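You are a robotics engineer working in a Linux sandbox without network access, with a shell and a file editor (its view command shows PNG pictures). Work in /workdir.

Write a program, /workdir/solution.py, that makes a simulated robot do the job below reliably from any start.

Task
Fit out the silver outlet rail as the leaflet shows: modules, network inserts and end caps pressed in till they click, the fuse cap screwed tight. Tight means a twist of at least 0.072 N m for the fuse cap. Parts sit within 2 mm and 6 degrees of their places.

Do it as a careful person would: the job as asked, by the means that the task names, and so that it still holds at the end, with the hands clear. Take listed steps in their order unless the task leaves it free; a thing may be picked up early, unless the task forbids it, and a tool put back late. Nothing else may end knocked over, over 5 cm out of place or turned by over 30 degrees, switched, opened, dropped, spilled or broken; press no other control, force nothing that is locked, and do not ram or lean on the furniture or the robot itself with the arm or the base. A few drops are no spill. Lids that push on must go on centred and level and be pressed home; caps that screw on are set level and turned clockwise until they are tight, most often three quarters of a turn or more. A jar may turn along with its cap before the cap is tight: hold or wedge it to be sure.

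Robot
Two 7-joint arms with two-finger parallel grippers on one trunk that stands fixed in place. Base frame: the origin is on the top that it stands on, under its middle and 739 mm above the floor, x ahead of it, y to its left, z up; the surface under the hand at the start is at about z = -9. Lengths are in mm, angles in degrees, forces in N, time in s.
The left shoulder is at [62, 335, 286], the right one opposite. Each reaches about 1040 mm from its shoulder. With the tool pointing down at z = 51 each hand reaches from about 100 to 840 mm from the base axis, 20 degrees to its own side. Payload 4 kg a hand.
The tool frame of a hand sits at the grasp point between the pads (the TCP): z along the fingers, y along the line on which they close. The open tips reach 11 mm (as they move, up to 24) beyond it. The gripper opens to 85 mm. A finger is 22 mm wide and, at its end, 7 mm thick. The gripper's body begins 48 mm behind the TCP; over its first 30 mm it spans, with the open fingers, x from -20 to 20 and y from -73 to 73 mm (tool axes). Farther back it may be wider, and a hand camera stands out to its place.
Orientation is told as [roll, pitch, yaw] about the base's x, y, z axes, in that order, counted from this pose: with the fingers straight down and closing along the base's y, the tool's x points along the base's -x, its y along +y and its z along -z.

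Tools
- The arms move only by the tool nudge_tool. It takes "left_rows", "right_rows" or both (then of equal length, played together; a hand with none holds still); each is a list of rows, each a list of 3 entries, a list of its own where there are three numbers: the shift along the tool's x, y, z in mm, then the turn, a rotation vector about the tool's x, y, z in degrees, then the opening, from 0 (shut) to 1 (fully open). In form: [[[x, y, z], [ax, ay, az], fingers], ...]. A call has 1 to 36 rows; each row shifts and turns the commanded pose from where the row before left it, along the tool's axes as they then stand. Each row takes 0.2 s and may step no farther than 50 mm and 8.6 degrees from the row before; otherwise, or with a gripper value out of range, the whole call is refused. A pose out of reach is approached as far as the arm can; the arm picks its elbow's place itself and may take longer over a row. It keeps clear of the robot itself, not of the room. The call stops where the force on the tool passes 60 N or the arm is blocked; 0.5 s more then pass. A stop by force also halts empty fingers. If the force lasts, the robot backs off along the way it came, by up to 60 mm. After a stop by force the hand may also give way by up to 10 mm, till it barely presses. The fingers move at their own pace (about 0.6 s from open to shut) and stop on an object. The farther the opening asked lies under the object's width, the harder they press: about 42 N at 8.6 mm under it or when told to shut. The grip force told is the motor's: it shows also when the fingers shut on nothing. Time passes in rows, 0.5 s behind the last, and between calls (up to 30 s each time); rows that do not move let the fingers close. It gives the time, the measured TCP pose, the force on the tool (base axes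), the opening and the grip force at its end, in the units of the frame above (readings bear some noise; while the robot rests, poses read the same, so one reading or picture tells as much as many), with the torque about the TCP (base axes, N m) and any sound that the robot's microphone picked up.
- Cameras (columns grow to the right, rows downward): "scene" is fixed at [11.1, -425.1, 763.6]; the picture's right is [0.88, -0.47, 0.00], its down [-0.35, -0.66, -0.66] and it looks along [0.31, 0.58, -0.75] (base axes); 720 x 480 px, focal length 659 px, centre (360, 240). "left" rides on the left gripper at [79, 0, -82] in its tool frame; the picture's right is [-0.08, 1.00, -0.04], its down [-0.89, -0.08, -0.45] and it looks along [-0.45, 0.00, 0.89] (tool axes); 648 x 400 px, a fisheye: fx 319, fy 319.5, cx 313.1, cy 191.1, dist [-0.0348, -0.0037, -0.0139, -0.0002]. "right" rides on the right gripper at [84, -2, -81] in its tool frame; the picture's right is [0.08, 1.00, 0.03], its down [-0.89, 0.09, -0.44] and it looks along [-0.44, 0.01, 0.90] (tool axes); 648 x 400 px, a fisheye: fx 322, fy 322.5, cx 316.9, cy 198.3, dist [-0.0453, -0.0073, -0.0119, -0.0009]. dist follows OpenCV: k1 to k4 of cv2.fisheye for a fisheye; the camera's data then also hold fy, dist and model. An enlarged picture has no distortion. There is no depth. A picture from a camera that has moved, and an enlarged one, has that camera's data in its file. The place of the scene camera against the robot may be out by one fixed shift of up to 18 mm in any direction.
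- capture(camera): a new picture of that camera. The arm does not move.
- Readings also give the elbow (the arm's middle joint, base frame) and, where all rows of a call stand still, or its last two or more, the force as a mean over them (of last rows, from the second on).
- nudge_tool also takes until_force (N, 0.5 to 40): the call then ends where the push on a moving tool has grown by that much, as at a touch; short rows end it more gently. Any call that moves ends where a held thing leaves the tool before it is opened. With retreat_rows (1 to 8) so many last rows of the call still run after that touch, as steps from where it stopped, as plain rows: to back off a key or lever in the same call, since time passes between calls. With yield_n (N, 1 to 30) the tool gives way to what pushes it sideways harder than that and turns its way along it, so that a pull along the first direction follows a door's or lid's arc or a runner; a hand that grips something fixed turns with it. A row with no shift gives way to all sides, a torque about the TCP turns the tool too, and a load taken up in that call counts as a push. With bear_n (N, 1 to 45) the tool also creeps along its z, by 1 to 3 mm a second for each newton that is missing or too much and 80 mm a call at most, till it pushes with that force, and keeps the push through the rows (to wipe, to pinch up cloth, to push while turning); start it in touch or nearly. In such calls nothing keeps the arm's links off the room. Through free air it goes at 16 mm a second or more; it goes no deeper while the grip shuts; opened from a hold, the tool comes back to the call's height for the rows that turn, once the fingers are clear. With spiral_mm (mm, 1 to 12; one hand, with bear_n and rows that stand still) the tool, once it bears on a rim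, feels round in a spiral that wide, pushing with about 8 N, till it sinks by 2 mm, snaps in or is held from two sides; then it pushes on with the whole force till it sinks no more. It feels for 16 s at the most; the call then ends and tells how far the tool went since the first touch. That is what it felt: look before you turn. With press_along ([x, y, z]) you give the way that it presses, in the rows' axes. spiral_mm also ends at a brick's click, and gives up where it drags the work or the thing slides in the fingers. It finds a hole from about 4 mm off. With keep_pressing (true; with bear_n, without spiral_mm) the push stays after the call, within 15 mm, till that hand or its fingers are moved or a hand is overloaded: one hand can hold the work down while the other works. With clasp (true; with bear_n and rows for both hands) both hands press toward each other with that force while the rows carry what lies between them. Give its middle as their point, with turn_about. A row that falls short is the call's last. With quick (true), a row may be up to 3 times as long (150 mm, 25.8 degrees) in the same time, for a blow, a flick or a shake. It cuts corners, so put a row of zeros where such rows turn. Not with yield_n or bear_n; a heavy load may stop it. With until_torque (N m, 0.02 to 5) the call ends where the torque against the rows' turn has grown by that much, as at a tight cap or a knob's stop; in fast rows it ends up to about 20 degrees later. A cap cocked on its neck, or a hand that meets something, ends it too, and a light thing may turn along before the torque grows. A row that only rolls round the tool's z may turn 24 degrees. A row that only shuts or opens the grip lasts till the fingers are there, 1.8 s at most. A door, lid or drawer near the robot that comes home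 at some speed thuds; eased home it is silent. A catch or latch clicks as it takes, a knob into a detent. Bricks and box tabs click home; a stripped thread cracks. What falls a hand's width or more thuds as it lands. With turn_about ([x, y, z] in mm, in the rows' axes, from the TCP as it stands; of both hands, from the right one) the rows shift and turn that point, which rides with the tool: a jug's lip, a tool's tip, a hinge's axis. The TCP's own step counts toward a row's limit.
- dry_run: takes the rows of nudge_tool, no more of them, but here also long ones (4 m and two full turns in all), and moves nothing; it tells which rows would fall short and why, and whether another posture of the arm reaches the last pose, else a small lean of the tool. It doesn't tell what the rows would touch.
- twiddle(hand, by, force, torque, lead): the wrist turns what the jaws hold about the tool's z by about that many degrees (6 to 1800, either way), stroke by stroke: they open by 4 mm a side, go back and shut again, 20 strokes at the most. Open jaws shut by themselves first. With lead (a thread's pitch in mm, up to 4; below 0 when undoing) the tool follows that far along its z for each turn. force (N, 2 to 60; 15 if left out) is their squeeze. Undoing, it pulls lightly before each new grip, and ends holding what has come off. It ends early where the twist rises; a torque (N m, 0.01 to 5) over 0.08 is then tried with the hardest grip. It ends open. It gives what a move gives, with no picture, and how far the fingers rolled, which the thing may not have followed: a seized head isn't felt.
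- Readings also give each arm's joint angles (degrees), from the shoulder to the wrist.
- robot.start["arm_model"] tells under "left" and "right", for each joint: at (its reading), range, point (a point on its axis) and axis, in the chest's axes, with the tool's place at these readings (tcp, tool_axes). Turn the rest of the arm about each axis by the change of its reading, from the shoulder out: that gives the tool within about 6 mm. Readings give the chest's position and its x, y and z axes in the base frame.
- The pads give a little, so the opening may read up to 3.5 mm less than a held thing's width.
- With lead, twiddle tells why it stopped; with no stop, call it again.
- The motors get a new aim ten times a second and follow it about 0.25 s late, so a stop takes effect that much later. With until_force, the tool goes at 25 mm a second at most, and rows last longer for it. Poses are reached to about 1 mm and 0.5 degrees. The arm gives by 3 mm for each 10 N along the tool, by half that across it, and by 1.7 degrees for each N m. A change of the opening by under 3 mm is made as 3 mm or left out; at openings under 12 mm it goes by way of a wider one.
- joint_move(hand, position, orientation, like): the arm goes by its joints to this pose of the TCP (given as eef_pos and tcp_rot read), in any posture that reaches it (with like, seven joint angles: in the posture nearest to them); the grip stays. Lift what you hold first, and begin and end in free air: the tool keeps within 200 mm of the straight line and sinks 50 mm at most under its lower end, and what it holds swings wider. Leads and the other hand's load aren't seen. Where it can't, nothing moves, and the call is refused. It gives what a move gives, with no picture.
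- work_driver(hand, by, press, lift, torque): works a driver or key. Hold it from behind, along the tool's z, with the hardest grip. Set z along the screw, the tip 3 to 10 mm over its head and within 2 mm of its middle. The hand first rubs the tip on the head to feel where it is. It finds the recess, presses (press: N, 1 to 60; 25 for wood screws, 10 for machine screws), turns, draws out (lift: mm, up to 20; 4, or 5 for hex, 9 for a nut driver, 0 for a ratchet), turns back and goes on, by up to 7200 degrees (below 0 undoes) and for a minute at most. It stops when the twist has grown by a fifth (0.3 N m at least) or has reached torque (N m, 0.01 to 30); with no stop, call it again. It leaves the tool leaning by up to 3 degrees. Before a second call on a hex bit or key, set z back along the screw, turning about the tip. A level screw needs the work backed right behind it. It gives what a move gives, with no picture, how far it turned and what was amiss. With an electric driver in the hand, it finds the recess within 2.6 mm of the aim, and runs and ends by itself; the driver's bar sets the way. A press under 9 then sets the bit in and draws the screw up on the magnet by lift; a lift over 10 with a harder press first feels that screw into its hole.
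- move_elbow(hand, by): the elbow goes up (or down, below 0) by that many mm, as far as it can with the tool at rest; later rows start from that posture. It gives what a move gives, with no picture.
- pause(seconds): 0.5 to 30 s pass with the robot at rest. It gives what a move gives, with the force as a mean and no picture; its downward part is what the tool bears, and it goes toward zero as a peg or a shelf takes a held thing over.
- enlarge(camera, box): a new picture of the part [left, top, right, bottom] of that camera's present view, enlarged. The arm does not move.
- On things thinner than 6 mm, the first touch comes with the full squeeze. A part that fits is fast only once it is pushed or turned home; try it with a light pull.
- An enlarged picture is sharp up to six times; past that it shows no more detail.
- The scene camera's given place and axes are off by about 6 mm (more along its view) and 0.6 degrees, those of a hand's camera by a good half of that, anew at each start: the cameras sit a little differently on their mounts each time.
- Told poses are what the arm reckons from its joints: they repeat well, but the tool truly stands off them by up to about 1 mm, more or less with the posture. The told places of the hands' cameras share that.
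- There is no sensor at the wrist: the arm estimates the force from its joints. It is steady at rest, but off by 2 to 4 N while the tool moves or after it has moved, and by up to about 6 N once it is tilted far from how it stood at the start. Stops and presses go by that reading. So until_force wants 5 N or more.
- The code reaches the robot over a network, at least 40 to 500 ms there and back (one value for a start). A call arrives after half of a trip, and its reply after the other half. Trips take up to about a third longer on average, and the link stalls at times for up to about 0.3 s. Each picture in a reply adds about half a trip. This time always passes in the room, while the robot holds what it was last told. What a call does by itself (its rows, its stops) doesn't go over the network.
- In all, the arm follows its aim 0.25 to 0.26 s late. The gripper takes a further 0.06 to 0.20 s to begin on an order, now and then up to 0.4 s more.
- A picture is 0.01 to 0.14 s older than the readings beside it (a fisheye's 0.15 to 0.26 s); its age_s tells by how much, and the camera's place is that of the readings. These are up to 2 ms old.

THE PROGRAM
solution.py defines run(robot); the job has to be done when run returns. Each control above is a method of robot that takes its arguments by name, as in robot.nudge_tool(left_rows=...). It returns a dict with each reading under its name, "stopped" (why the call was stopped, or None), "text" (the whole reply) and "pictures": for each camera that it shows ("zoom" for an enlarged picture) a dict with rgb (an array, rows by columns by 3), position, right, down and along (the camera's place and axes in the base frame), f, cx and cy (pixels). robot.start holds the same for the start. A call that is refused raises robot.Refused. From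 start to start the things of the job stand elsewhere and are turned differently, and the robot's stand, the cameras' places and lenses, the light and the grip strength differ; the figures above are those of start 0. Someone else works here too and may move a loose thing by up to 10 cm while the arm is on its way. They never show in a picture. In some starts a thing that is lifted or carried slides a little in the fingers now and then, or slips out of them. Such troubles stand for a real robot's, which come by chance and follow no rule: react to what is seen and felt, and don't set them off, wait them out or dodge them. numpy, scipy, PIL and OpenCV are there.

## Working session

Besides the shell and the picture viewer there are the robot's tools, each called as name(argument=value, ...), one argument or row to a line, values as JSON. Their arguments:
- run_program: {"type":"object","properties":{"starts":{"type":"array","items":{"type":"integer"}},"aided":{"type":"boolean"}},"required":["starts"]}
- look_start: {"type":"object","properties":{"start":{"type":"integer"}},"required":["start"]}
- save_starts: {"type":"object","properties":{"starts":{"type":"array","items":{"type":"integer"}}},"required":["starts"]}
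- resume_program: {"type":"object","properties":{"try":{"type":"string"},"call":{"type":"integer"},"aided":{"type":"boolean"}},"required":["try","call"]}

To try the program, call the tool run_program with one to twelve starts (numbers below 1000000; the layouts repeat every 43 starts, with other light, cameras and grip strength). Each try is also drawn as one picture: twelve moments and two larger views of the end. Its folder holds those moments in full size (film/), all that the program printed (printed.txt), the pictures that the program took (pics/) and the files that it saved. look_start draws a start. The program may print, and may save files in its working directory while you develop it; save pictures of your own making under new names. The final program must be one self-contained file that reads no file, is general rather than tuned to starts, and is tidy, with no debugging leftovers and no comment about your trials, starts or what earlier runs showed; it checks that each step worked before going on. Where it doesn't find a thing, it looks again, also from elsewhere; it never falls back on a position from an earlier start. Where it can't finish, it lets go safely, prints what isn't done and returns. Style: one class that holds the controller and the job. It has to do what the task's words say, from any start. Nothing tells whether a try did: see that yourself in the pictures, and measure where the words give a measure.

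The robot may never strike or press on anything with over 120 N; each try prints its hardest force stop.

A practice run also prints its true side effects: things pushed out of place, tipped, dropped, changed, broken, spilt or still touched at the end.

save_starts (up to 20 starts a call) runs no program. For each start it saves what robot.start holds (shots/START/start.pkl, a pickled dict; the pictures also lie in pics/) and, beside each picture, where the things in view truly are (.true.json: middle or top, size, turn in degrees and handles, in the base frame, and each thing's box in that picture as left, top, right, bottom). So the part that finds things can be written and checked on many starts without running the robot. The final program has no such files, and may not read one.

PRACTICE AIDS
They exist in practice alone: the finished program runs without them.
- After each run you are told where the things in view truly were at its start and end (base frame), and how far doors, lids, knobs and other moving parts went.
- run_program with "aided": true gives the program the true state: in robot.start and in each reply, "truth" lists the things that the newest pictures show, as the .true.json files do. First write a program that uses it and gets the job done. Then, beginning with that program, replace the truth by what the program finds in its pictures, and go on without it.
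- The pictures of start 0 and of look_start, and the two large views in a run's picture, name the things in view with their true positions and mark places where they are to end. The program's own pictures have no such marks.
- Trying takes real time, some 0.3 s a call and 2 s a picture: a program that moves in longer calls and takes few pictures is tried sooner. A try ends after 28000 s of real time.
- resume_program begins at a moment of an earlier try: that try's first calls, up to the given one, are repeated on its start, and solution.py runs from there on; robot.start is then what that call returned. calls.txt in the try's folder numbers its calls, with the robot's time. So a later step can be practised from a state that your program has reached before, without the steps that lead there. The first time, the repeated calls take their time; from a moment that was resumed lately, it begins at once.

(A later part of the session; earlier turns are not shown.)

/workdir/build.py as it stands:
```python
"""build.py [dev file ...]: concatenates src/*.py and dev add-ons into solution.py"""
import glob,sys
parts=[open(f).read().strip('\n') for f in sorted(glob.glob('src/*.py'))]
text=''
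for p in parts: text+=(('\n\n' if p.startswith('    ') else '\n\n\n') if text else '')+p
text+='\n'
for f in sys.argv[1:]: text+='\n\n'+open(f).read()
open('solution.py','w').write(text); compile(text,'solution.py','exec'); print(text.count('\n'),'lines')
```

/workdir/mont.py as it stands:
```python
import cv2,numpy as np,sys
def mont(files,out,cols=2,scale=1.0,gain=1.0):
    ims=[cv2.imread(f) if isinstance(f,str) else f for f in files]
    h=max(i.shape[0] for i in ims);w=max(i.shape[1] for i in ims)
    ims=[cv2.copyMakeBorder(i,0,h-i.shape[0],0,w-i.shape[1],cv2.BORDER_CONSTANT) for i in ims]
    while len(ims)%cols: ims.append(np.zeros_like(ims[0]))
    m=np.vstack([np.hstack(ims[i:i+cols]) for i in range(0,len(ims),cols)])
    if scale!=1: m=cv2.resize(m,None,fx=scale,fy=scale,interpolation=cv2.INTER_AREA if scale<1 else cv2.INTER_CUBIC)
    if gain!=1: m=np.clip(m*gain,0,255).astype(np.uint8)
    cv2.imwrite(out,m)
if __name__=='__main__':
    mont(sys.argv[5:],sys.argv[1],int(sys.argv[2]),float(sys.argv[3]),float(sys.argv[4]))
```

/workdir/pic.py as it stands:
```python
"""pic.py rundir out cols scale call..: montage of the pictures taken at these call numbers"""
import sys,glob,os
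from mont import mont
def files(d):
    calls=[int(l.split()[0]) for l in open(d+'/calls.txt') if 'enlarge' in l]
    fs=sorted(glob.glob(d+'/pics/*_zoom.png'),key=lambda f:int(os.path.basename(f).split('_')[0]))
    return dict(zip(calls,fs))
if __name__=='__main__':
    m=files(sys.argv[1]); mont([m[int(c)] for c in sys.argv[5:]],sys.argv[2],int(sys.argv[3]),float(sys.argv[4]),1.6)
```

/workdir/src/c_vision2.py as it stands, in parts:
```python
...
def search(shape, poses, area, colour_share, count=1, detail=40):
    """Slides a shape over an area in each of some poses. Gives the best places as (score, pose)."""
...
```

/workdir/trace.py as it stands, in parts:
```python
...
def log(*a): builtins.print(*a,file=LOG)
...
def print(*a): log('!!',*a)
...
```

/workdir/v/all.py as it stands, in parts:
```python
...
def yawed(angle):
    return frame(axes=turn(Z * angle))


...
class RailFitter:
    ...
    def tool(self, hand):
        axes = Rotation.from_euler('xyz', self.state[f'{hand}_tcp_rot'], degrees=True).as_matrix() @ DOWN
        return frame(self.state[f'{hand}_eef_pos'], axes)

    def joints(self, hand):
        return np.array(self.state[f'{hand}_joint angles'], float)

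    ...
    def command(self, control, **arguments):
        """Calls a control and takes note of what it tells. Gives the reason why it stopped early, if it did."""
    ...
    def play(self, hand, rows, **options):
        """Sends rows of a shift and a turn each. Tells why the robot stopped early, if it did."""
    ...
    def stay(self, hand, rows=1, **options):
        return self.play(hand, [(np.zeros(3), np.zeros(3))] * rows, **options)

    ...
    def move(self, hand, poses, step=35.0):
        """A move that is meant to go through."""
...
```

```bash
cd /workdir; cat > lg.sh <<'E'
#!/bin/bash
# lg.sh run from to [width]
sed -n "$2,$3p" runs/$1/log.txt | sed -E 's/ nudge / /; s/rows=/r/; s/until_force=9/UF/; s/stopped in row/row/; s/ \((left|right) hand\)//; s/, /,/g; s/\.[0-9]([],])/\1/g; s/  +/ /g' | cut -c1-${4:-170}
E
chmod +x lg.sh; ./lg.sh 029_start102 284 345 190
```

```text
#225 528s set_fingers<screw_tight r r1 [184,-10,71] [-0,-0,66] F [0,0,0] op 32.5 
#226 529s move<screw_tight r r1 [184,-10,71] [0,0,66] F [-0,0,-0] op 32.5 
#227 536s screw_tight<advance twidd r by=90 force=25 torque=0.1 lead=1 [185,-11,72] [-0,-0,-23] F [0,0,-0] op 34.0 T [0.09,0.06,-0.04] ['fingers rolled: 90.0','strokes: 2']
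#228 537s move<withdraw r r2 [184,-11,88] [-0,-0,-23] F [0,0,0] op 34.0 
== @259 fuse cap 537s
#229 538s set_fingers<come_over r r1 [184,-11,87] [-0,-0,-23] F [0,0,0] op 34.0 
#230 539s assume<swing joint r [184,-10,101] [0,0,-23] F [-0,0,0] op 34.0 q [ 20 58 -84 121 64 69 22] dq 3 
#231 540s move<travel r r2 [184,-10,101] [0,0,-23] F [-0,0,0] op 34.0 
 home [184.6 -10.2 71]
#232 542s feel<screw_tight r r7 UF [184,-10,71] [-0,-0,-23] F [0,0,0] op 34.0 
#233 544s set_fingers<screw_tight r r1 [184,-11,71] [-0,-0,-23] F [-1,-1,0] op 22.5 
#234 545s set_fingers<screw_tight r r1 [185,-10,71] [-0,-0,-23] F [0,0,0] op 32.5 
#235 545s move<screw_tight r r1 [184,-9,72] [0,0,-23] F [-0,1,-0] op 32.5 
#236 553s screw_tight<advance twidd r by=90 force=25 torque=0.1 lead=1 [184,-11,72] [-0,0,-113] F [-0,0,0] op 34.0 T [-0.03,-0,-0.06] ['fingers rolled: 90.0','strokes: 2']
#238 556s command<command move_ r by=-40 [177,-13,66] [-0,-0,-113] F [1,-1,0] op 32.0 
#238 REFUSED nudge_tool right the right arm touched something 0 [ 29. 45. -61. 124. 57. 47. -60.]
!! fuse cap: the right arm touched something
== @269 fuse cap 556s
#239 557s set_fingers<come_over r r1 [177,-13,66] [-0,-0,-113] F [1,-1,0] op 32.0 
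#240 558s move<withdraw r r2 [176,-12,88] [-0,-0,-113] F [0,-0,-1] op 31.5 
#241 560s assume<swing joint r [184,-10,101] [-0,-0,-113] F [-0,-0,-0] op 31.5 q [ 20 57 -83 121 63 68 -67] dq 4 
#242 561s move<travel r r2 [184,-9,101] [-0,-0,-113] F [0,-0,-0] op 31.5 
 home [184.6 -10.2 71]
#243 562s feel<screw_tight r r6 UF [184,-10,71] [0,0,-113] F [-0,0,-0] op 31.5 
#244 564s set_fingers<screw_tight r r1 [184,-9,71] [0,0,-113] F [-3,2,-0] op 22.5 
#245 564s set_fingers<screw_tight r r1 [185,-10,71] [0,0,-113] F [-0,0,-0] op 32.5 
#246 565s move<screw_tight r r1 [183,-10,71] [0,0,-113] F [-0,0,-0] op 32.5 
#248 576s command<command move_ r by=-40 [184,-11,70] [0,-0,156] F [-0,0,0] op 34.0 
#248 REFUSED twiddle right the right arm touched something 0 [ 29. 43. -58. 123. 54. 46. -146.]
!! fuse cap: the right arm touched something
== @279 fuse cap 576s
#249 576s set_fingers<come_over r r1 [184,-11,70] [0,-0,156] F [-0,0,0] op 34.0 
#250 578s move<withdraw r r2 [183,-11,88] [0,-0,156] F [-0,-0,-0] op 34.0 
#251 580s assume<swing joint r [208,91,129] [-7,-18,154] F [-0,-0,-1] op 34.0 q [ 21 42 -58 109 28 39 -115] dq 3 
#252 582s assume<swing joint r [110,217,225] [-33,-43,169] F [0,-1,-1] op 34.0 q [ 20 48 -67 112 -5 13 -84] dq 1 
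#253 585s assume<swing joint r [165,273,255] [-48,-42,162] F [-0,-1,0] op 34.0 q [ 20 52 -73 115 -41 -16 -50] dq 1 
#254 588s assume<swing joint r [221,195,167] [-32,-22,144] F [-0,0,0] op 34.0 q [ 20 52 -76 118 -79 -39 -15] dq 5 
#255 590s assume<swing joint r [184,-10,101] [0,-0,156] F [0,0,-0] op 34.0 q [ 20 57 -84 121 -117 -69 22] dq 3 
#256 591s move<travel r r2 [184,-10,101] [0,-0,156] F [0,0,-0] op 34.0 
 home [184.6 -10.2 71]
#257 593s feel<screw_tight r r7 UF [184,-10,71] [-0,0,156] F [1,0,0] op 34.0 
#258 594s set_fingers<screw_tight r r1 [184,-11,71] [0,0,156] F [0,-2,1] op 22.5 
#259 595s set_fingers<screw_tight r r1 [184,-9,71] [0,0,156] F [0,-0,0] op 32.5 
#260 596s move<screw_tight r r1 [184,-11,71] [0,0,156] F [0,-0,-0] op 32.5 
#261 597s settle<screw_tight r r2 [184,-10,71] [0,0,156] F [0,-0,-0] op 32.5 
#262 605s screw_tight<advance twidd r by=90 force=25 torque=0.1 lead=1 [182,-11,72] [0,-0,66] F [-0,0,-1] op 34.0 T [0.12,0.01,0.01] ['fingers rolled: 90.0','strokes: 2']
#264 607s command<command move_ r by=-40 [183,-11,87] [0,-0,66] F [0,0,-0] op 34.0 ['the right forearm leant on something,up to 39 N']
#264 REFUSED nudge_tool right the right arm touched something 0 [ 25. 44. -65. 122. -125. -51. -58.]
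!! fuse cap: the right arm touched something
== @295 fuse cap 607s
#265 608s set_fingers<come_over r r1 [182,-11,87] [0,-0,66] F [0,0,-0] op 34.0 
#266 609s assume<swing joint r [184,-10,101] [0,0,66] F [1,1,-0] op 34.0 q [ 20 56 -83 121 -117 -68 -67] dq 4 
#267 610s move<travel r r2 [184,-9,101] [-0,0,66] F [0,1,-0] op 34.0 
 home [184.6 -10.2 71]
#268 612s feel<screw_tight r r7 UF [184,-10,71] [0,0,66] F [0,1,-0] op 34.0 
#269 614s set_fingers<screw_tight r r1 [183,-9,71] [0,0,66] F [-1,2,-0] op 22.5 
#270 615s set_fingers<screw_tight r r1 [184,-10,71] [0,0,66] F [0,1,-0] op 32.5 
#271 615s move<screw_tight r r1 [183,-10,71] [-0,-0,66] F [0,1,-0] op 32.5 
#272 616s settle<screw_tight r r2 [184,-9,71] [-0,-0,66] F [0,1,-0] op 32.5 
#273 624s screw_tight<advance twidd r by=90 force=25 torque=0.1 lead=1 [184,-11,71] [0,-0,-23] F [0,1,-0] op 34.0 T [-0.18,0.12,0.02] ['fingers rolled: 90.0','strokes: 2']
#275 626s command<command move_ r by=-40 [177,-10,86] [0,-0,-22] F [-0,0,-0] op 34.0 ['right hand out of reach,approached as far as the arm can: row 1','the right forearm leant on something,
#275 REFUSED nudge_tool right the right arm touched something 0 [ 38. 34. -45. 123. -142. -39. -131.]
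```

```bash
cd /workdir; for d in runs/029*; do echo $d $(grep -c "twidd" $d/log.txt) $(grep -c "== .* fuse cap" $d/log.txt); done; grep -n "" runs/029_start102/calls.txt | sed -n 264,270p; cat > t_drift.py <<'E'
def run(robot):
    np.set_printoptions(precision=1,suppress=True,linewidth=200)
    b=RailFitter.__new__(RailFitter); b.robot=robot; b.state=robot.start; b.asked={'right':32.5,'left':85}; b.load={'left':[],'right':[]}; b.clicked=False; h='right'
    b.command=lambda c,**a:(setattr(b,'state',{**b.state,**getattr(robot,c)(**a)}),b.state['stopped'])[1]
    def say(t): print(t,'%.0f'%b.state['time'],b.joints(h),b.state[h+'_elbow'][2],'LEANT'*('leant' in b.state['text']))
    say('start'); T=b.tool(h); z=b.state[h+'_elbow'][2]
    def fix(): b.command('move_elbow',hand=h,by=z-b.state[h+'_elbow'][2]-1); say('fix %s'%(b.tool(h)-T)[:3,3])
    b.stay(h,30); say('stay')
    b.move(h,[T@yawed(90)]); say('roll+90')
    b.move(h,[T]); say('back')
    b.play(h,[(np.zeros(3),Z*22.5)]*4); say('fast+90')
    b.play(h,[(np.zeros(3),Z*-22.5)]*4); say('back')
    b.command('twiddle',hand=h,by=40,force=25,torque=0.1,lead=1); say('tw40')
    b.move(h,[T]); say('back')
    try: fix()
    except Exception as e: print(e)
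    b.command('twiddle',hand=h,by=90,force=25,torque=0.1,lead=1); say('tw90')
    b.move(h,[T]); say('back')
    try: fix()
    except Exception as e: print(e)
E
python build.py t_drift.py
```

```text
runs/029_start100 15 15
runs/029_start101 12 14
runs/029_start102 15 15
runs/029_start104 11 12
runs/029_start105 13 13
runs/029_start107 12 12
runs/029_start110 14 16
264:264 543.6 s nudge_tool
265:265 544.6 s nudge_tool
266:266 545.4 s nudge_tool
267:267 553.0 s twiddle
268:268 554.6 s nudge_tool
269:269 556.0 s move_elbow
270:270 556.8 s nudge_tool
2017 lines
```

resume_program(
  try="029_start102",
  call=266,
)

```text
start 102: the program ran to its end; ended at 582 s after 11 calls; force stops 0; side effects: the hand isn't clear of pw mains; picture: runs/030_start102/film.png
truly, at the start (base frame, mm): black switch module middle [289.0, -57.0, 16.0], turned 110.0 degrees; grey fuse module middle [278.0, -201.0, 15.0], turned -64.0 degrees; white mains module middle [263.0, 108.0, 15.0], turned 103.0 degrees; white mains module middle [277.0, -130.0, 15.0], turned 91.0 degrees; red backup module middle [350.0, -149.0, 15.0], turned -95.0 degrees; green charger module middle [302.0, 15.0, 15.0], turned 105.0 degrees; yellow video module middle [293.0, 177.0, 13.0], turned 154.0 degrees; teal data module middle [411.0, -38.0, 12.0], turned 84.0 degrees; fuse cap middle [418.0, -339.0, 12.0], turned 119.0 degrees; network insert middle [420.0, -226.0, 3.0], turned 25.0 degrees; blue end cap middle [363.0, 113.0, 8.0], turned -65.0 degrees; network insert middle [242.0, -359.0, 6.0], turned -122.0 degrees; blue end cap middle [352.0, -287.0, 8.0], turned 119.0 degrees; outlet rail leaflet middle [565.0, -127.0, 125.0], turned -85.0 degrees; teal t-shirt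 middle [294.0, -519.0, 34.0], its own corners (two of the hem, then the upper outer ends) [[434.0, -547.0, -6.0], [296.0, -537.0, -6.0], [370.0, -433.0, -5.0], [372.0, -589.0, -6.0]], the middle of its top edge [154.0, -525.0, 2.0], 13% lying open; outlet kit board middle [267.0, -103.0, 1.0], turned -84.0 degrees
truly, at the end (base frame, mm): black switch module middle [180.0, 18.0, 28.0], turned 97.0 degrees; grey fuse module middle [184.0, -11.0, 27.0], turned -83.0 degrees; white mains module middle [192.0, -91.0, 27.0], turned 96.0 degrees; white mains module middle [187.0, -47.0, 26.0], turned 97.0 degrees; red backup module middle [197.0, -135.0, 26.0], turned -83.0 degrees; green charger module middle [202.0, -171.0, 26.0], turned 97.0 degrees; yellow video module middle [205.0, -201.0, 26.0], turned 97.0 degrees; teal data module middle [209.0, -237.0, 26.0], turned 96.0 degrees; fuse cap middle [184.0, -11.0, 50.0], turned -82.0 degrees; network insert middle [421.0, -227.0, 3.0], turned 25.0 degrees; blue end cap middle [363.0, 112.0, 8.0], turned -73.0 degrees; network insert middle [243.0, -360.0, 6.0], turned -145.0 degrees; blue end cap middle [353.0, -288.0, 8.0], turned 125.0 degrees; outlet rail middle [195.0, -113.0, 15.0], turned -83.0 degrees; outlet kit board middle [267.0, -104.0, 1.0], turned -83.0 degrees; outlet rail leaflet middle [565.0, -127.0, 125.0], turned -85.0 degrees
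start 545 [ 21.8  59.8 -79.6 122.6  68.2  66.2  19.7] 502.9 
stay 552 [ 21.8  59.8 -79.5 122.6  68.2  66.2  19.7] 502.9 
roll+90 555 [ 25.9  47.3 -64.9 122.9  59.1  50.7 -60.9] 575.0 
back 558 [ 21.8  60.5 -80.2 122.4  68.6  67.1  19.3] 499.0 
fast+90 560 [ 42.3  33.5 -35.7 122.9  34.5  34.  -17.6] 639.1 LEANT
back 562 [ 23.1  54.3 -73.1 122.5  64.5  58.9  42.9] 536.0 LEANT
tw40 567 [ 28.2  43.7 -59.  122.7  54.1  46.1  13.1] 594.0 
back 568 [ 26.6  46.4 -63.2 122.6  57.8  49.6  30.9] 580.0 
fix [ 0.1  0.4 -0.6] 570 [ 21.9  59.6 -79.1 122.5  68.1  65.8  20.4] 504.1 
tw90 577 [ 36.4  36.1 -44.4 123.1  42.1  37.2 -44. ] 627.9 
back 580 [ 25.6  48.  -65.7 122.5  59.3  51.9  29.2] 572.1 
fix [0.4 0.3 0. ] 582 [ 21.9  59.4 -79.  122.3  67.8  65.8  20.5] 504.9
```

```bash
cd /workdir; grep -n "^== .* end cap" runs/029_start104/log.txt | tr '\n' ' '; ./lg.sh 029_start104 556 606 175
```

```text
492:== @429 end cap 994s 342MB 516:== @450 end cap 1036s 342MB 524:== @456 end cap 1047s 342MB 548:== @479 end cap 1094s 342MB 600:== @522 end cap 1210s 342MB 628:== @549 end cap 1274s 342MB 644:== @563 end cap 1301s 342MB 675:== @590 end cap 1357s 342MB 687:== @600 end cap 1374s 342MB 699:== @610 end cap 1391s 342MB 712:== @620 end cap 1407s 342MB #430 1106s move<pick l r3 [350,-114,77] [-0,1,0] F [1,-1,-1] op 48.4 
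#431 1110s move<travel l r15 [251,-46,102] [0,0,81] F [-0,-0,-0] op 48.4 
 @488 grip end cap 0.77/0.86/115 0.74/0.85/123 3 best 0.77 d [-0.5 -0. 0] [-0.5 1.1 0] err [ 0.3 0.7 -0] tilt 179 yaw -98.0
 @488 rail 0.69/0.72/186 0.69/0.72/185 d [-0.1 1. 0. ] yaw -98.01 err [ 0.4 -0.2 -0] tilt 0 yaw -98.0
 home [251.4 -47.8 40] mouth 60.5
#432 1112s move<set_in l r1 [250,-50,101] [-0,-1,82] F [0,-1,-0] op 48.4 
#433 1114s feel<sink l r8 UF [249,-50,63] [-0,-1,82] F [2,-1,-0] op 48.4 
#434 1116s settle<set_in l r2 [251,-48,63] [-0,-1,82] F [2,-1,-0] op 48.4 
#435 1118s feel<sink l r12 UF [251,-48,60] [-0,-1,82] F [0,-0,0] op 48.4 ['row 5: touch']
#436 1135s bear<set_in l r7 bear_n=8 spiral_mm=3 [251,-52,60] [-0,-0,81] F [4,1,5] op 48.4 ['the left tool went since the first touch: [0,-3,0]']
#437 1136s move<withdraw l r3 [249,-51,98] [-0,-0,82] F [1,-1,-1] op 48.4 
#438 1137s move<withdraw l r1 [252,-52,101] [-0,-1,81] F [0,0,-0] op 48.4 
#439 1139s move<travel l r2 [250,-48,101] [-0,-1,82] F [0,-0,-0] op 48.4 
 @497 grip end cap 0.75/0.87/113 0.72/0.85/121 3 best 0.75 d [ 0.1 -0.2 0. ] [ 0. -0. -0] err [ 0.1 0.2 -1] tilt 178 yaw -98.0
 @497 rail 0.72/0.72/199 0.72/0.72/198 d [-0.2 0.1 0. ] yaw -97.95 err [ 0.5 -0.1 -0] tilt 0 yaw -98.0
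 home [251.5 -47.5 40] mouth 60.6
#440 1141s move<set_in l r1 [251,-49,101] [-0,-0,82] F [0,0,-0] op 48.4 
#441 1144s feel<sink l r8 UF [251,-49,63] [-0,-0,82] F [0,-0,0] op 48.4 
#442 1145s settle<set_in l r2 [251,-48,63] [-0,-0,82] F [0,-1,-0] op 48.4 
#443 1146s settle<set_in l r2 [252,-47,63] [-0,-0,82] F [1,-0,-1] op 48.4 
#444 1147s settle<set_in l r2 [251,-47,63] [-0,-0,82] F [0,-0,-1] op 48.4 
#445 1149s feel<sink l r12 UF [251,-47,60] [-0,-0,82] F [1,0,1] op 48.4 ['row 5: touch']
#446 1167s bear<set_in l r7 bear_n=8 spiral_mm=3 [255,-48,60] [-0,-1,83] F [0,2,9] op 48.4 ['the left tool went since the first touch: [3,-0,0]']
#447 1168s move<withdraw l r3 [255,-48,98] [-0,-1,83] F [1,-0,-0] op 48.4 
#448 1169s move<withdraw l r1 [255,-49,102] [-0,-1,83] F [0,0,-0] op 48.4 
#449 1170s move<travel l r2 [251,-47,101] [-0,-1,82] F [1,0,-0] op 48.4 
 @508 grip end cap 0.73/0.87/109 0.72/0.85/120 3 best 0.76 d [-0.1 -0.3 -0. ] [-0.2 0.1 -0] err [ 0.7 0.1 -0] tilt 178 yaw -97.0
 @508 rail 0.75/0.70/206 0.75/0.70/207 d [-0.3 0.4 0. ] yaw -97.88 err [ 1. -0.8 -0] tilt 0 yaw -98.0
 home [251.7 -47.3 40] mouth 60.6
#450 1173s move<set_in l r1 [251,-49,101] [-0,-1,82] F [2,-0,-0] op 48.4 
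#451 1175s feel<sink l r8 UF [251,-50,64] [-0,-1,81] F [1,-1,0] op 48.4 
#452 1176s settle<set_in l r2 [251,-47,63] [-0,-1,82] F [1,-0,-0] op 48.4 
#453 1178s feel<sink l r12 UF [251,-47,60] [-0,-1,81] F [0,1,-0] op 48.4 ['row 5: touch']
#454 1196s bear<set_in l r7 bear_n=8 spiral_mm=3 [256,-49,60] [-0,-1,81] F [1,1,7] op 48.4 ['the left tool went since the first touch: [4,-1,-0]']
#455 1197s move<withdraw l r3 [255,-49,98] [-0,-1,82] F [0,-0,-0] op 48.4 
#456 1198s move<withdraw l r1 [256,-50,102] [-0,-1,81] F [1,-0,-0] op 48.4 
#457 1201s move<travel l r9 [396,85,101] [-0,-1,89] F [0,0,0] op 48.4 
 @517 grip end cap 0.79/0.92/134 0.75/0.90/141 3 best 0.79 d [-0.3 0.4 -0] [ 0. -0.5 -0] err [ 0.6 0.4 -1] tilt 178 yaw -90.0
#458 1202s move<set_down l r1 [398,84,77] [-0,-0,90] F [-0,0,0] op 48.4 
#459 1205s feel<set_down l r9 UF [399,84,38] [-0,-0,89] F [1,1,4] op 48.4 
#460 1207s set_fingers<let_go l r1 [399,84,38] [-0,-0,89] F [1,0,-0] op 54.4 
#461 1209s move<withdraw l r4 [398,84,86] [-0,-0,89] F [1,-0,-0] op 54.0 
#462 1210s move<withdraw l r1 [398,85,86] [-0,-0,89] F [2,-1,-1] op 54.0 
!! end cap: it does not go in
== @522 end cap 1210s 342MB
#463 1212s move<travel l r7 [401,59,141] [0,-26,89] F [2,0,-1] op 54.0 
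#464 1217s move<travel l r15 [404,201,88] [-0,52,89] F [-0,0,1] op 54.0 
 @526 resight end cap 0.81/0.92/312 0.81/0.90/346 0.81/0.92/312 moved 0.8 180.0 tilt 180 err [ 0.2 0.4 -0] tilt 180 yaw -90.0
 plan 9s end cap right detour w 17 cost 4.5 lean 45>45 tilt 180>90
#465 1228s set_fingers<pick r r1 [234,-429,218] [-1,-13,149] F [0,-0,1] op 32.0 
#466 1230s assume<swing joint l [599,283,182] [33,55,160] F [-0,0,-0] op 54.0 q [-66 73 -76 107 20 21 44] dq 1 
```

```bash
cd /workdir; grep "spot" runs/029_start104/log.txt | head -1 | grep -o "end cap.*"; grep -n "resight end\|plan.*end" runs/029_start104/log.txt | cut -c1-150; ./lg.sh 029_start104 607 730 150 | grep -v "resight\|plan\|settle<\|set_fingers<pick l r1 .* op [3-8]" | head -100
```

```text
end cap [517 357   7] t92?; end cap [ 191 -167    5] t93?;
495:  @433 resight end cap 0.75/0.94/358 0.66/0.94/300 moved 0.5 2.7 tilt 90 err [-0.1  0.3 -0.2] tilt 90 yaw -143.0
496:  plan 1s end cap left seat  w 48 cost 5.0 lean 41>50 tilt 90>0
500:  @437 resight end cap 0.76/0.92/145 0.56/0.91/100 moved 0.9 0.6 tilt 90 err [ 0.3 -0.4 -0.6] tilt 90 yaw -143.0
530:  @463 resight end cap 0.51/0.86/168 0.56/0.83/185 0.54/0.87/190 moved 1.4 1.1 tilt 92 err [-0.4  0.4 -1.2] tilt 90 yaw -97.0
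531:  plan 3s end cap left detour  w 48 cost 4.9 lean 42>50 tilt 92>0
537:  @469 resight end cap 0.80/0.97/184 0.80/0.97/182 moved 0.9 1.2 tilt 93 err [-0.4 -0.5 -1.3] tilt 90 yaw -97.0
549:  plan 0s end cap left seat press w 48 cost 1.8 lean 0>0 tilt 0>0
552:  @482 resight end cap 0.77/0.92/148 0.76/0.92/161 0.79/0.92/153 moved 1.4 1.2 tilt 1 err [ 0.1 -0.7 -1.1] tilt 180 yaw -180.0
603:  @526 resight end cap 0.81/0.92/312 0.81/0.90/346 0.81/0.92/312 moved 0.8 180.0 tilt 180 err [ 0.2  0.4 -0.9] tilt 180 yaw -90.0
604:  plan 9s end cap right detour  w 17 cost 4.5 lean 45>45 tilt 180>90
616:  @538 resight end cap 0.74/0.94/108 0.77/0.95/104 moved 1.2 0.5 tilt 180 err [ 1.1 -0.5 -0.9] tilt 180 yaw -90.0
629:  plan 2s end cap right detour  w 17 cost 4.0 lean 45>45 tilt 90>0
632:  @552 resight end cap 0.80/0.94/102 0.66/0.94/84 moved 3.8 0.2 tilt 90 err [-0.3 -1.1 -0.7] tilt 90 yaw -150.0
645:  plan 1s end cap right seat press w 48 cost 1.8 lean 0>0 tilt 0>0
651:  @569 resight end cap 0.77/0.94/149 0.57/0.94/103 moved 1.4 0.5 tilt 0 err [-0.1 -0.4 -1.2] tilt 0 yaw -150.0
720:  plan 0s end cap right seat press w 48 cost 2.0 lean 5>0 tilt 5>0
724:  @631 resight end cap 0.76/0.92/88 0.49/0.90/39 moved 1.0 0.8 tilt 5 err [-0.2  0.8  0.6] tilt 5 yaw -98.0
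#467 1232s assume<swing joint l [429,612,102] [28,11,-157] F [0,-1,0] op 54.0 q [-87 52 -51 98 10 47 22] dq 1 
#468 1235s assume<swing joint l [114,753,203] [13,-10,-96] F [1,1,0] op 54.0 q [-106 32 -24 88 -1 72 1] dq 2 
#469 1238s assume<swing joint r [268,-39,254] [-19,4,-152] F [0,-3,-0] op 32.0 q [ -2 8 -44 115 -16 52 -5] dq 2 
#470 1242s assume<swing joint r [343,83,268] [-5,25,-141] F [-0,-0,-0] op 32.0 q [ 29 16 -36 105 22 38 -37] dq 3 
#471 1244s assume<swing joint r [444,122,282] [-17,29,-177] F [-1,0,-2] op 32.0 q [ 45 22 -15 95 32 36 -72] dq 1 
#472 1247s assume<swing joint r [526,161,330] [-36,31,147] F [-1,-0,-1] op 32.0 q [ 63 27 8 86 40 33 -105] dq 0 
#473 1249s assume<swing joint r [418,109,154] [-8,37,164] F [1,0,-0] op 32.0 q [ 62 38 -11 98 62 51 -126] dq 2 
#474 1251s assume<swing joint r [339,91,91] [0,45,-179] F [0,-0,-0] op 32.0 q [ 60 49 -32 110 85 69 -149] dq 2 
#475 1252s move<travel r r2 [339,91,91] [0,45,180] F [1,0,-1] op 32.0 
#476 1255s move<pick r r3 [391,90,86] [-0,44,179] F [-1,1,-1] op 32.0 
#477 1257s feel<pick r r8 UF [390,90,45] [0,44,179] F [-0,0,-0] op 32.0 
#478 1258s set_fingers<pick r r1 [390,90,46] [0,44,179] F [-0,0,-0] op 17.2 
#479 1260s move<pick r r3 [390,90,87] [0,44,179] F [0,1,-2] op 17.2 
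#480 1264s move<travel r r19 [410,70,101] [0,-45,119] F [-1,-2,3] op 17.2 
 @544 grip end cap 0.55/0.93/33 0.68/0.91/43 17 best 0.68 d [-0.6 -0.2 0] [-0.2 -1.9 0] err [-0.5 1.6 -0] tilt 90 yaw -150.0
#481 1266s move<set_down r r1 [410,69,78] [0,-43,120] F [-1,-1,3] op 17.2 
#482 1269s feel<set_down r r9 UF [411,69,39] [-0,-43,120] F [-1,-3,10] op 17.2 
#483 1270s relax<let_go r r2 [411,69,39] [-0,-43,120] F [-1,-0,6] op 17.2 
#484 1272s set_fingers<let_go r r1 [411,68,39] [-0,-43,120] F [-1,-3,4] op 23.6 
#485 1274s move<withdraw r r4 [410,68,92] [-0,-43,119] F [-1,-2,0] op 23.6 
== @549 end cap 1274s 342MB
#486 1277s set_fingers<pick r r1 [410,68,91] [-0,-43,120] F [-1,-2,0] op 32.4 
#487 1281s move<travel r r17 [360,154,91] [-0,45,119] F [1,-1,-1] op 32.4 
#488 1283s move<pick r r3 [388,109,76] [0,45,119] F [3,-0,-0] op 32.4 
#489 1286s feel<pick r r8 UF [388,109,36] [0,45,119] F [1,-1,0] op 32.4 
#490 1287s set_fingers<pick r r1 [388,109,36] [-0,45,119] F [1,-0,0] op 17.2 
#491 1288s move<pick r r3 [388,109,77] [0,44,119] F [0,-1,-3] op 17.2 
#492 1293s move<travel r r17 [404,82,110] [0,-45,120] F [-1,-2,2] op 17.2 
 @558 grip end cap 0.78/0.97/86 0.78/0.97/86 2 best 0.78 d [0.8 0.3 0] [-0.1 0.4 0] err [-0.8 -0.4 -0] tilt 0 yaw -149.0
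#493 1294s move<set_down r r1 [402,83,86] [-0,-45,120] F [-2,-3,2] op 17.2 
#494 1297s feel<set_down r r9 UF [402,83,47] [-0,-45,120] F [-2,-3,8] op 17.2 
#495 1298s relax<let_go r r2 [403,82,47] [-0,-45,120] F [-2,-2,4] op 17.2 
#496 1299s set_fingers<let_go r r1 [403,82,47] [-0,-45,120] F [-2,-2,3] op 23.6 
#497 1301s move<withdraw r r3 [403,81,92] [-0,-45,120] F [-1,-3,1] op 23.6 
== @563 end cap 1301s 342MB
#498 1303s set_fingers<pick r r1 [403,81,91] [-0,-45,120] F [-1,-3,1] op 63.6 
#499 1305s assume<swing joint r [460,270,348] [-59,-24,163] F [-3,-2,1] op 63.6 q [ 4 57 -78 83 41 22 -102] dq 2 
#500 1312s assume<swing joint r [404,204,179] [-4,31,-89] F [-1,-2,2] op 63.6 q [ 12 59 -70 84 47 46 9] dq 2 
#501 1318s assume<swing joint r [393,88,85] [0,0,29] F [0,-0,0] op 63.6 q [ 20 62 -64 84 57 71 118] dq 1 
#502 1319s move<travel r r2 [393,87,84] [-0,-0,30] F [1,-0,0] op 63.6 
#503 1321s move<pick r r2 [393,87,78] [-0,0,30] F [0,-2,0] op 63.6 
#504 1324s feel<pick r r9 UF [393,87,36] [0,0,29] F [1,-1,1] op 63.6 
#505 1325s set_fingers<pick r r1 [393,87,36] [0,0,29] F [1,-0,2] op 48.4 
#506 1327s move<pick r r3 [394,87,77] [-0,0,29] F [0,-0,-0] op 48.4 
#507 1330s move<travel r r11 [252,-48,100] [0,0,82] F [1,-0,-1] op 48.4 
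 @575 grip end cap 0.69/0.82/82 0.51/0.85/64 2 best 0.69 d [ 1.7 0.4 -1] [-0.1 4.3 0] err [-0.7 -3. -0] tilt 0 yaw -97.0
 @575 rail 0.76/0.81/255 0.77/0.81/255 d [-0. 0.2 0. ] yaw -97.77 err [ 0.2 -0.8 -0] tilt 0 yaw -98.0
 home [253.5 -46.5 37] mouth 57.6
#508 1332s move<set_in r r1 [253,-48,100] [-0,-4,82] F [0,-1,0] op 48.4 
#509 1335s feel<sink r r9 UF [253,-49,59] [-0,-4,82] F [1,-3,1] op 48.4 
#513 1340s feel<sink r r11 UF [252,-47,57] [-0,-3,82] F [0,-2,1] op 48.4 ['row 4: touch']
#514 1344s bear<set_in r r7 bear_n=8 spiral_mm=3 [252,-47,47] [0,-3,82] F [1,-2,1] op 48.4 ['the right tool went since the first touch: [-0,0,-10]','r
#515 1346s bear<click r r7 bear_n=18 [252,-47,46] [-0,-2,82] F [0,-4,16] op 48.4 
#516 1349s bear<click r r7 bear_n=32 [252,-47,44] [-0,-2,82] F [-1,-6,29] op 48.4 
#517 1351s bear<click r r7 bear_n=45 [252,-47,43] [-1,-2,82] F [-3,-8,45] op 48.4 
#518 1352s click<set_in r r2 [252,-47,43] [-2,-2,82] F [-4,-7,47] op 48.4 
#519 1353s relax<let_go r r2 [252,-46,44] [-0,-2,82] F [-0,1,13] op 48.4 
#520 1355s set_fingers<let_go r r1 [252,-46,44] [-1,-2,82] F [0,-1,0] op 54.4 
#521 1356s move<withdraw r r3 [251,-50,84] [-0,-3,82] F [1,0,-1] op 54.4 
#522 1357s move<withdraw r r1 [252,-46,87] [-0,-2,82] F [1,-0,-0] op 54.4 
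== @590 end cap 1357s 342MB
#523 1359s set_fingers<come_over r r1 [252,-46,87] [-0,-2,82] F [1,-0,-0] op 0.0 
#524 1360s move<travel r r2 [254,-44,98] [0,-0,82] F [1,-2,-1] op 0.0 
 home [253.4 -44.1 68. ]
#525 1363s feel<sink r r9 UF [253,-44,73] [0,0,82] F [0,-2,2] op 0.0 ['row 9: touch']
#526 1365s bear<click r r7 bear_n=18 [251,-43,72] [0,-0,82] F [-2,-4,16] op 0.0 
#527 1367s bear<click r r7 bear_n=32 [251,-43,71] [0,-0,82] F [-4,-8,30] op 0.0 
#528 1370s bear<click r r7 bear_n=45 [251,-43,71] [-0,-0,82] F [-5,-11,45] op 0.0 
#529 1371s click<press_home r r2 [251,-43,71] [-0,-0,82] F [-5,-12,51] op 0.0 
#530 1372s relax<press_home r r2 [251,-43,72] [0,-0,82] F [0,-1,11] op 0.0 
#531 1373s move<withdraw r r2 [252,-45,86] [0,-0,82] F [2,-0,-1] op 0.0 
#532 1374s move<withdraw r r1 [252,-43,91] [0,-0,82] F [0,-2,-0] op 0.0 
== @600 end cap 1374s 342MB
#533 1375s set_fingers<come_over r r1 [252,-43,91] [0,0,82] F [0,-2,-0] op 0.0 
#534 1377s move<travel r r2 [253,-44,98] [-0,-0,81] F [1,-0,-1] op 0.0 
 home [253.4 -44.1 68. ]
#535 1379s feel<sink r r9 UF [253,-44,72] [-0,-0,81] F [1,-1,3] op 0.0 ['row 9: touch']
#536 1381s bear<click r r7 bear_n=18 [252,-43,71] [-0,-0,81] F [0,-4,17] op 0.0 
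#537 1384s bear<click r r7 bear_n=32 [252,-43,71] [-0,-0,81] F [-2,-7,31] op 0.0 
#538 1386s bear<click r r7 bear_n=45 [252,-43,71] [-0,-0,81] F [-3,-9,44] op 0.0 
#539 1387s click<press_home r r2 [252,-43,71] [-0,-0,81] F [-3,-10,49] op 0.0 
#540 1388s relax<press_home r r2 [252,-43,72] [-0,-0,81] F [2,0,11] op 0.0 
#541 1390s move<withdraw r r2 [252,-46,87] [0,-0,82] F [0,-1,-1] op 0.0 
#542 1391s move<withdraw r r1 [253,-43,90] [-0,-0,82] F [1,-2,-1] op 0.0 
== @610 end cap 1391s 342MB
#543 1392s set_fingers<come_over r r1 [252,-42,90] [-0,-0,82] F [2,-2,-1] op 0.0 
#544 1393s move<travel r r2 [253,-44,98] [0,-0,82] F [1,-0,-1] op 0.0 
 home [253.4 -44.1 68. ]
#545 1396s feel<sink r r9 UF [253,-44,72] [-0,0,82] F [1,-3,3] op 0.0 ['row 9: touch']
#546 1398s bear<click r r7 bear_n=18 [252,-44,72] [-0,0,82] F [-0,-5,17] op 0.0 
#547 1400s bear<click r r7 bear_n=32 [252,-44,71] [-0,-0,82] F [-1,-7,32] op 0.0 
#548 1402s bear<click r r7 bear_n=45 [252,-44,71] [-0,-0,82] F [-2,-10,45] op 0.0 
#549 1404s click<press_home r r2 [252,-43,71] [-0,-0,82] F [-2,-11,51] op 0.0 
#550 1405s relax<press_home r r2 [253,-44,72] [-0,-0,82] F [-1,-1,11] op 0.0 
#551 1406s move<withdraw r r2 [253,-46,87] [-0,0,82] F [0,-1,0] op 0.0 
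#552 1407s move<withdraw r r1 [253,-43,90] [0,-0,82] F [0,-1,-0] op 0.0 
!! end cap: it does not stand in its seat
== @620 end cap 1407s 342MB
#553 1410s move<travel r r7 [268,41,190] [-0,24,82] F [1,-2,0] op 0.0 
#554 1415s assume<swing joint r [233,-13,171] [-28,-2,-12] F [2,-1,0] op 0.0 q [ 44 42 -39 89 25 87 77] dq 1 
```

```bash
cd /workdir; ./lg.sh 029_start104 716 750 190 | grep -v "assume"; python pic.py runs/029_start104 v/a.png 4 0.5 460 461 462 463 469 482 488 524 526 575 631 2>&1 | tail -3; ls runs/029_start104/pics | grep png | awk -F_ '$1>455' | tr '\n' ' '
```

```text
#557 1427s move<travel r r2 [273,-65,205] [0,-8,122] F [-0,-2,0] op 0.0 
 @627 spot 0s end cap NONE;
 @627 spot 4s end cap [253 -38 30] t5;
 plan 0s end cap right seat press w 48 cost 2.0 lean 5>0 tilt 5>0
#558 1434s set_fingers<pick r r1 [273,-65,206] [-0,-7,121] F [-1,-2,0] op 63.6 
#560 1442s move<travel r r2 [246,-44,88] [5,0,-98] F [1,-1,-0] op 63.6 
 @631 resight end cap 0.76/0.92/88 0.49/0.90/39 moved 1.0 0.8 tilt 5 err [-0.2 0.8 0] tilt 5 yaw -98.0
#561 1444s move<pick r r2 [246,-44,85] [4,0,-97] F [0,-1,0] op 63.6 
#562 1446s feel<pick r r9 UF [251,-44,44] [4,-0,-97] F [0,-0,1] op 63.6 
#563 1448s set_fingers<pick r r1 [251,-44,44] [4,-0,-97] F [0,-0,1] op 48.4 
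#564 1449s move<pick r r3 [247,-44,84] [4,-1,-97] F [0,0,-7] op 48.4 
#565 1450s move<travel r r2 [252,-48,101] [0,-0,-97] F [-0,-1,-6] op 48.4 
 @637 grip end cap 0.64/0.61/28 0.46/0.52/-16 2 best 0.64 d [ 0.2 -0. 1] [ 0.3 2.2 -0] err [-0.2 0.1 -0] tilt 1 yaw -97.0
 @637 rail 0.07/0.34/-525 0.21/0.52/-297 d [0. 0. 0.] yaw -97.77 err [ 1.2 2.2 -28] tilt 10 yaw -97.0
#566 1454s move<travel r r9 [276,148,188] [0,9,-98] F [-0,-8,-3] op 48.4 
#567 1456s move<travel r r1 [279,154,188] [0,11,-97] F [-0,-8,-0] op 48.4 
#568 1456s move<travel r r1 [277,153,186] [0,10,-97] F [3,-7,2] op 48.4 
#569 1459s move<travel r r7 [254,-3,184] [-0,10,-96] F [0,-0,0] op 48.4 ['heard: thud']
CRASH Traceback (most recent call last):
 File "solution.py",line 1817,in line_up
 self.find_rail(hand)
 ~~~~~~~~~~~~~~^^^^^^
 File "solution.py",line 1582,in find_rail
 found = search(self.fitted_rail(),poses,area,0,4,130)
 File "solution.py",line 684,in search
 score = mean_map(apply(pose,shape.points[edges]),directions[edges],detail)
 File "solution.py",line 677,in mean_map
 total += evidence(area,point[2])[channel,i:i + rows,j:j + columns]
ValueError: operands could not be broadcast together with shapes (98,98) (98,97) (98,98) 

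    m=files(sys.argv[1]); mont([m[int(c)] for c in sys.argv[5:]],sys.argv[2],int(sys.argv[3]),float(sys.argv[4]),1.6)
                                ~^^^^^^^^
KeyError: 460
465_zoom.png 471_zoom.png 480_zoom.png 482_zoom.png 486_zoom.png 492_zoom.png 511_zoom.png 513_zoom.png 519_zoom.png 525_zoom.png 533_zoom.png 539_zoom.png 548_zoom.png 560_zoom.png 569_zoom.png 577_zoom.png 579_zoom.png 591_zoom.png 597_zoom.png 606_zoom.png 612_zoom.png 623_zoom.png 629_zoom.png 677_zoom.png 683_zoom.png 687_zoom.png 693_zoom.png 697_zoom.png 699_zoom.png 
```

```bash
cd /workdir; cat > clicks.py <<'E'
import re,sys,glob
for d in sorted(glob.glob('runs/%s*'%sys.argv[1])):
    o=[];k=''
    for l in open(d+'/log.txt'):
        if l.startswith('=='): k=l.split()[2][:3]
        m=re.search(r'heard: (\w+)',l)
        if m: 
            F=re.search(r'F \[(.*?)\]',l).group(1).split(', '); b=re.search(r'bear_n=(\d+)',l)
            o.append('%s:%s%s%s'%(k,b.group(1) if b else l.split()[2][:5],'P' if P else '','' if m.group(1)=='snap' else m.group(1)))
        if 'come_over' in l: P=1
        if 'pick' in l: P=0
    print(d[5:],*o)
E
python clicks.py 029; grep -h " grip " runs/029*/log.txt | python -c "
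import sys,re,numpy as np,collections
R=collections.defaultdict(list)
for l in sys.stdin:
    m=re.search(r'grip (\D+) 0.* best (\S+) d \[(.*?)\] \[(.*?)\] err \[(.*?)\] tilt (\d+)',l)
    if m: R[m[1] if m[1] in('insert','end cap','fuse cap') else 'mod'].append([*map(float,(m[3]+' '+m[4]+' '+m[5]).split()),int(m[6])])
np.set_printoptions(precision=1,suppress=True,linewidth=200)
for k,v in R.items():
    v=np.array(v); print(k,len(v),'rms',np.sqrt((v[:,:9]**2).mean(0))); print(' big',[(r[4],int(r[9])) for r in v.tolist() if abs(r[4])>1.8])
"; grep -n "" runs/029_start104/calls.txt | sed -n 575,588p | tr '\n' ';'; grep -n "end cap" runs/029_start102/log.txt | grep "==\|!!" | head -30 | tr '\n' ' '
```

```text
029_start100 bla:32 gre:18 whi:32 whi:32 red:32 gre:32 yel:32 tea:32 ins:45P ins:45 end:32P end:8
029_start101 bla:18P gre:18P whi:32 whi:18 red:feel<P gre:45 yel:32 tea:18 ins:feel< ins:feel< end:18 end:8
029_start102 bla:45 gre:45 whi:45 whi:32 red:45 gre:45 yel:45P tea:32 ins:32P ins:32P end:32P end:45
029_start104 bla:feel<P gre:18 whi:18 whi:32 red:32 gre:18 yel:32 tea:18 ins:18 ins:8 end:18P end:move<thud
029_start105 bla:45 gre:32 whi:45 whi:45 red:32 gre:32 yel:45 tea:45 ins:45 ins:45 end:18 end:32
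029_start107 bla:45P gre:32 whi:32 whi:32 red:32 gre:45 yel:32 tea:32 ins:18 ins:32 end:18P end:32
029_start110 bla:32 gre:32 whi:45 whi:45 red:45 gre:32 yel:45 tea:45 ins:45 ins:32 end:45P end:45
mod 61 rms [0.6 0.4 0.8 0.1 0.8 0.2 0.5 0.5 0.9]
 big [(3.3, 1)]
fuse cap 11 rms [1.2 0.3 1.2 0.  2.7 0.  0.8 0.5 2.3]
 big [(-8.5, 0), (-2.0, 1)]
insert 34 rms [0.7 0.3 0.8 0.1 1.2 0.1 0.8 0.7 0.7]
 big [(-4.9, 94), (3.1, 3)]
end cap 62 rms [0.7 0.3 0.7 0.2 1.2 0.2 0.5 0.9 0.8]
 big [(-2.2, 91), (2.5, 2), (-1.9, 90), (4.3, 0), (2.2, 1), (2.6, 1), (-2.6, 92), (-3.3, 4), (1.9, 0)]
575:575 1330.0 s enlarge;576:576 1332.0 s nudge_tool;577:577 1334.7 s nudge_tool;578:578 1335.9 s nudge_tool;579:579 1337.2 s nudge_tool;580:580 1338.4 s nudge_tool;581:581 1340.0 s nudge_tool;582:582 1344.2 s nudge_tool;583:583 1346.4 s nudge_tool;584:584 1348.7 s nudge_tool;585:585 1350.8 s nudge_tool;586:586 1352.0 s nudge_tool;587:587 1353.2 s nudge_tool;588:588 1354.8 s nudge_tool;571:== @503 end cap 1009s 341MB 595:== @526 end cap 1054s 341MB 629:== @556 end cap 1107s 341MB 641:== @566 end cap 1122s 341MB 653:== @576 end cap 1136s 341MB 665:!! end cap: it does not stand in its seat 666:== @586 end cap 1150s 341MB 685:== @604 end cap 1179s 341MB 724:!! end cap: it does not go in 725:== @635 end cap 1220s 341MB 773:!! end cap: it does not go in 774:== @676 end cap 1285s 341MB 836:!! end cap: it does not go in 837:== @731 end cap 1396s 341MB 884:!! end cap: it does not go in 885:== @771 end cap 1467s 341MB 932:!! end cap: it does not go in 933:== @811 end cap 1536s 341MB 991:!! end cap: it does not go in 992:== @862 end cap 1636s 341MB 1038:== @905 end cap 1728s 341MB 1050:== @915 end cap 1744s 341MB 1104:== @961 end cap 1849s 341MB 1118:!! end cap: it is not where it was 1119:== @975 end cap 1872s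 341MB 
```

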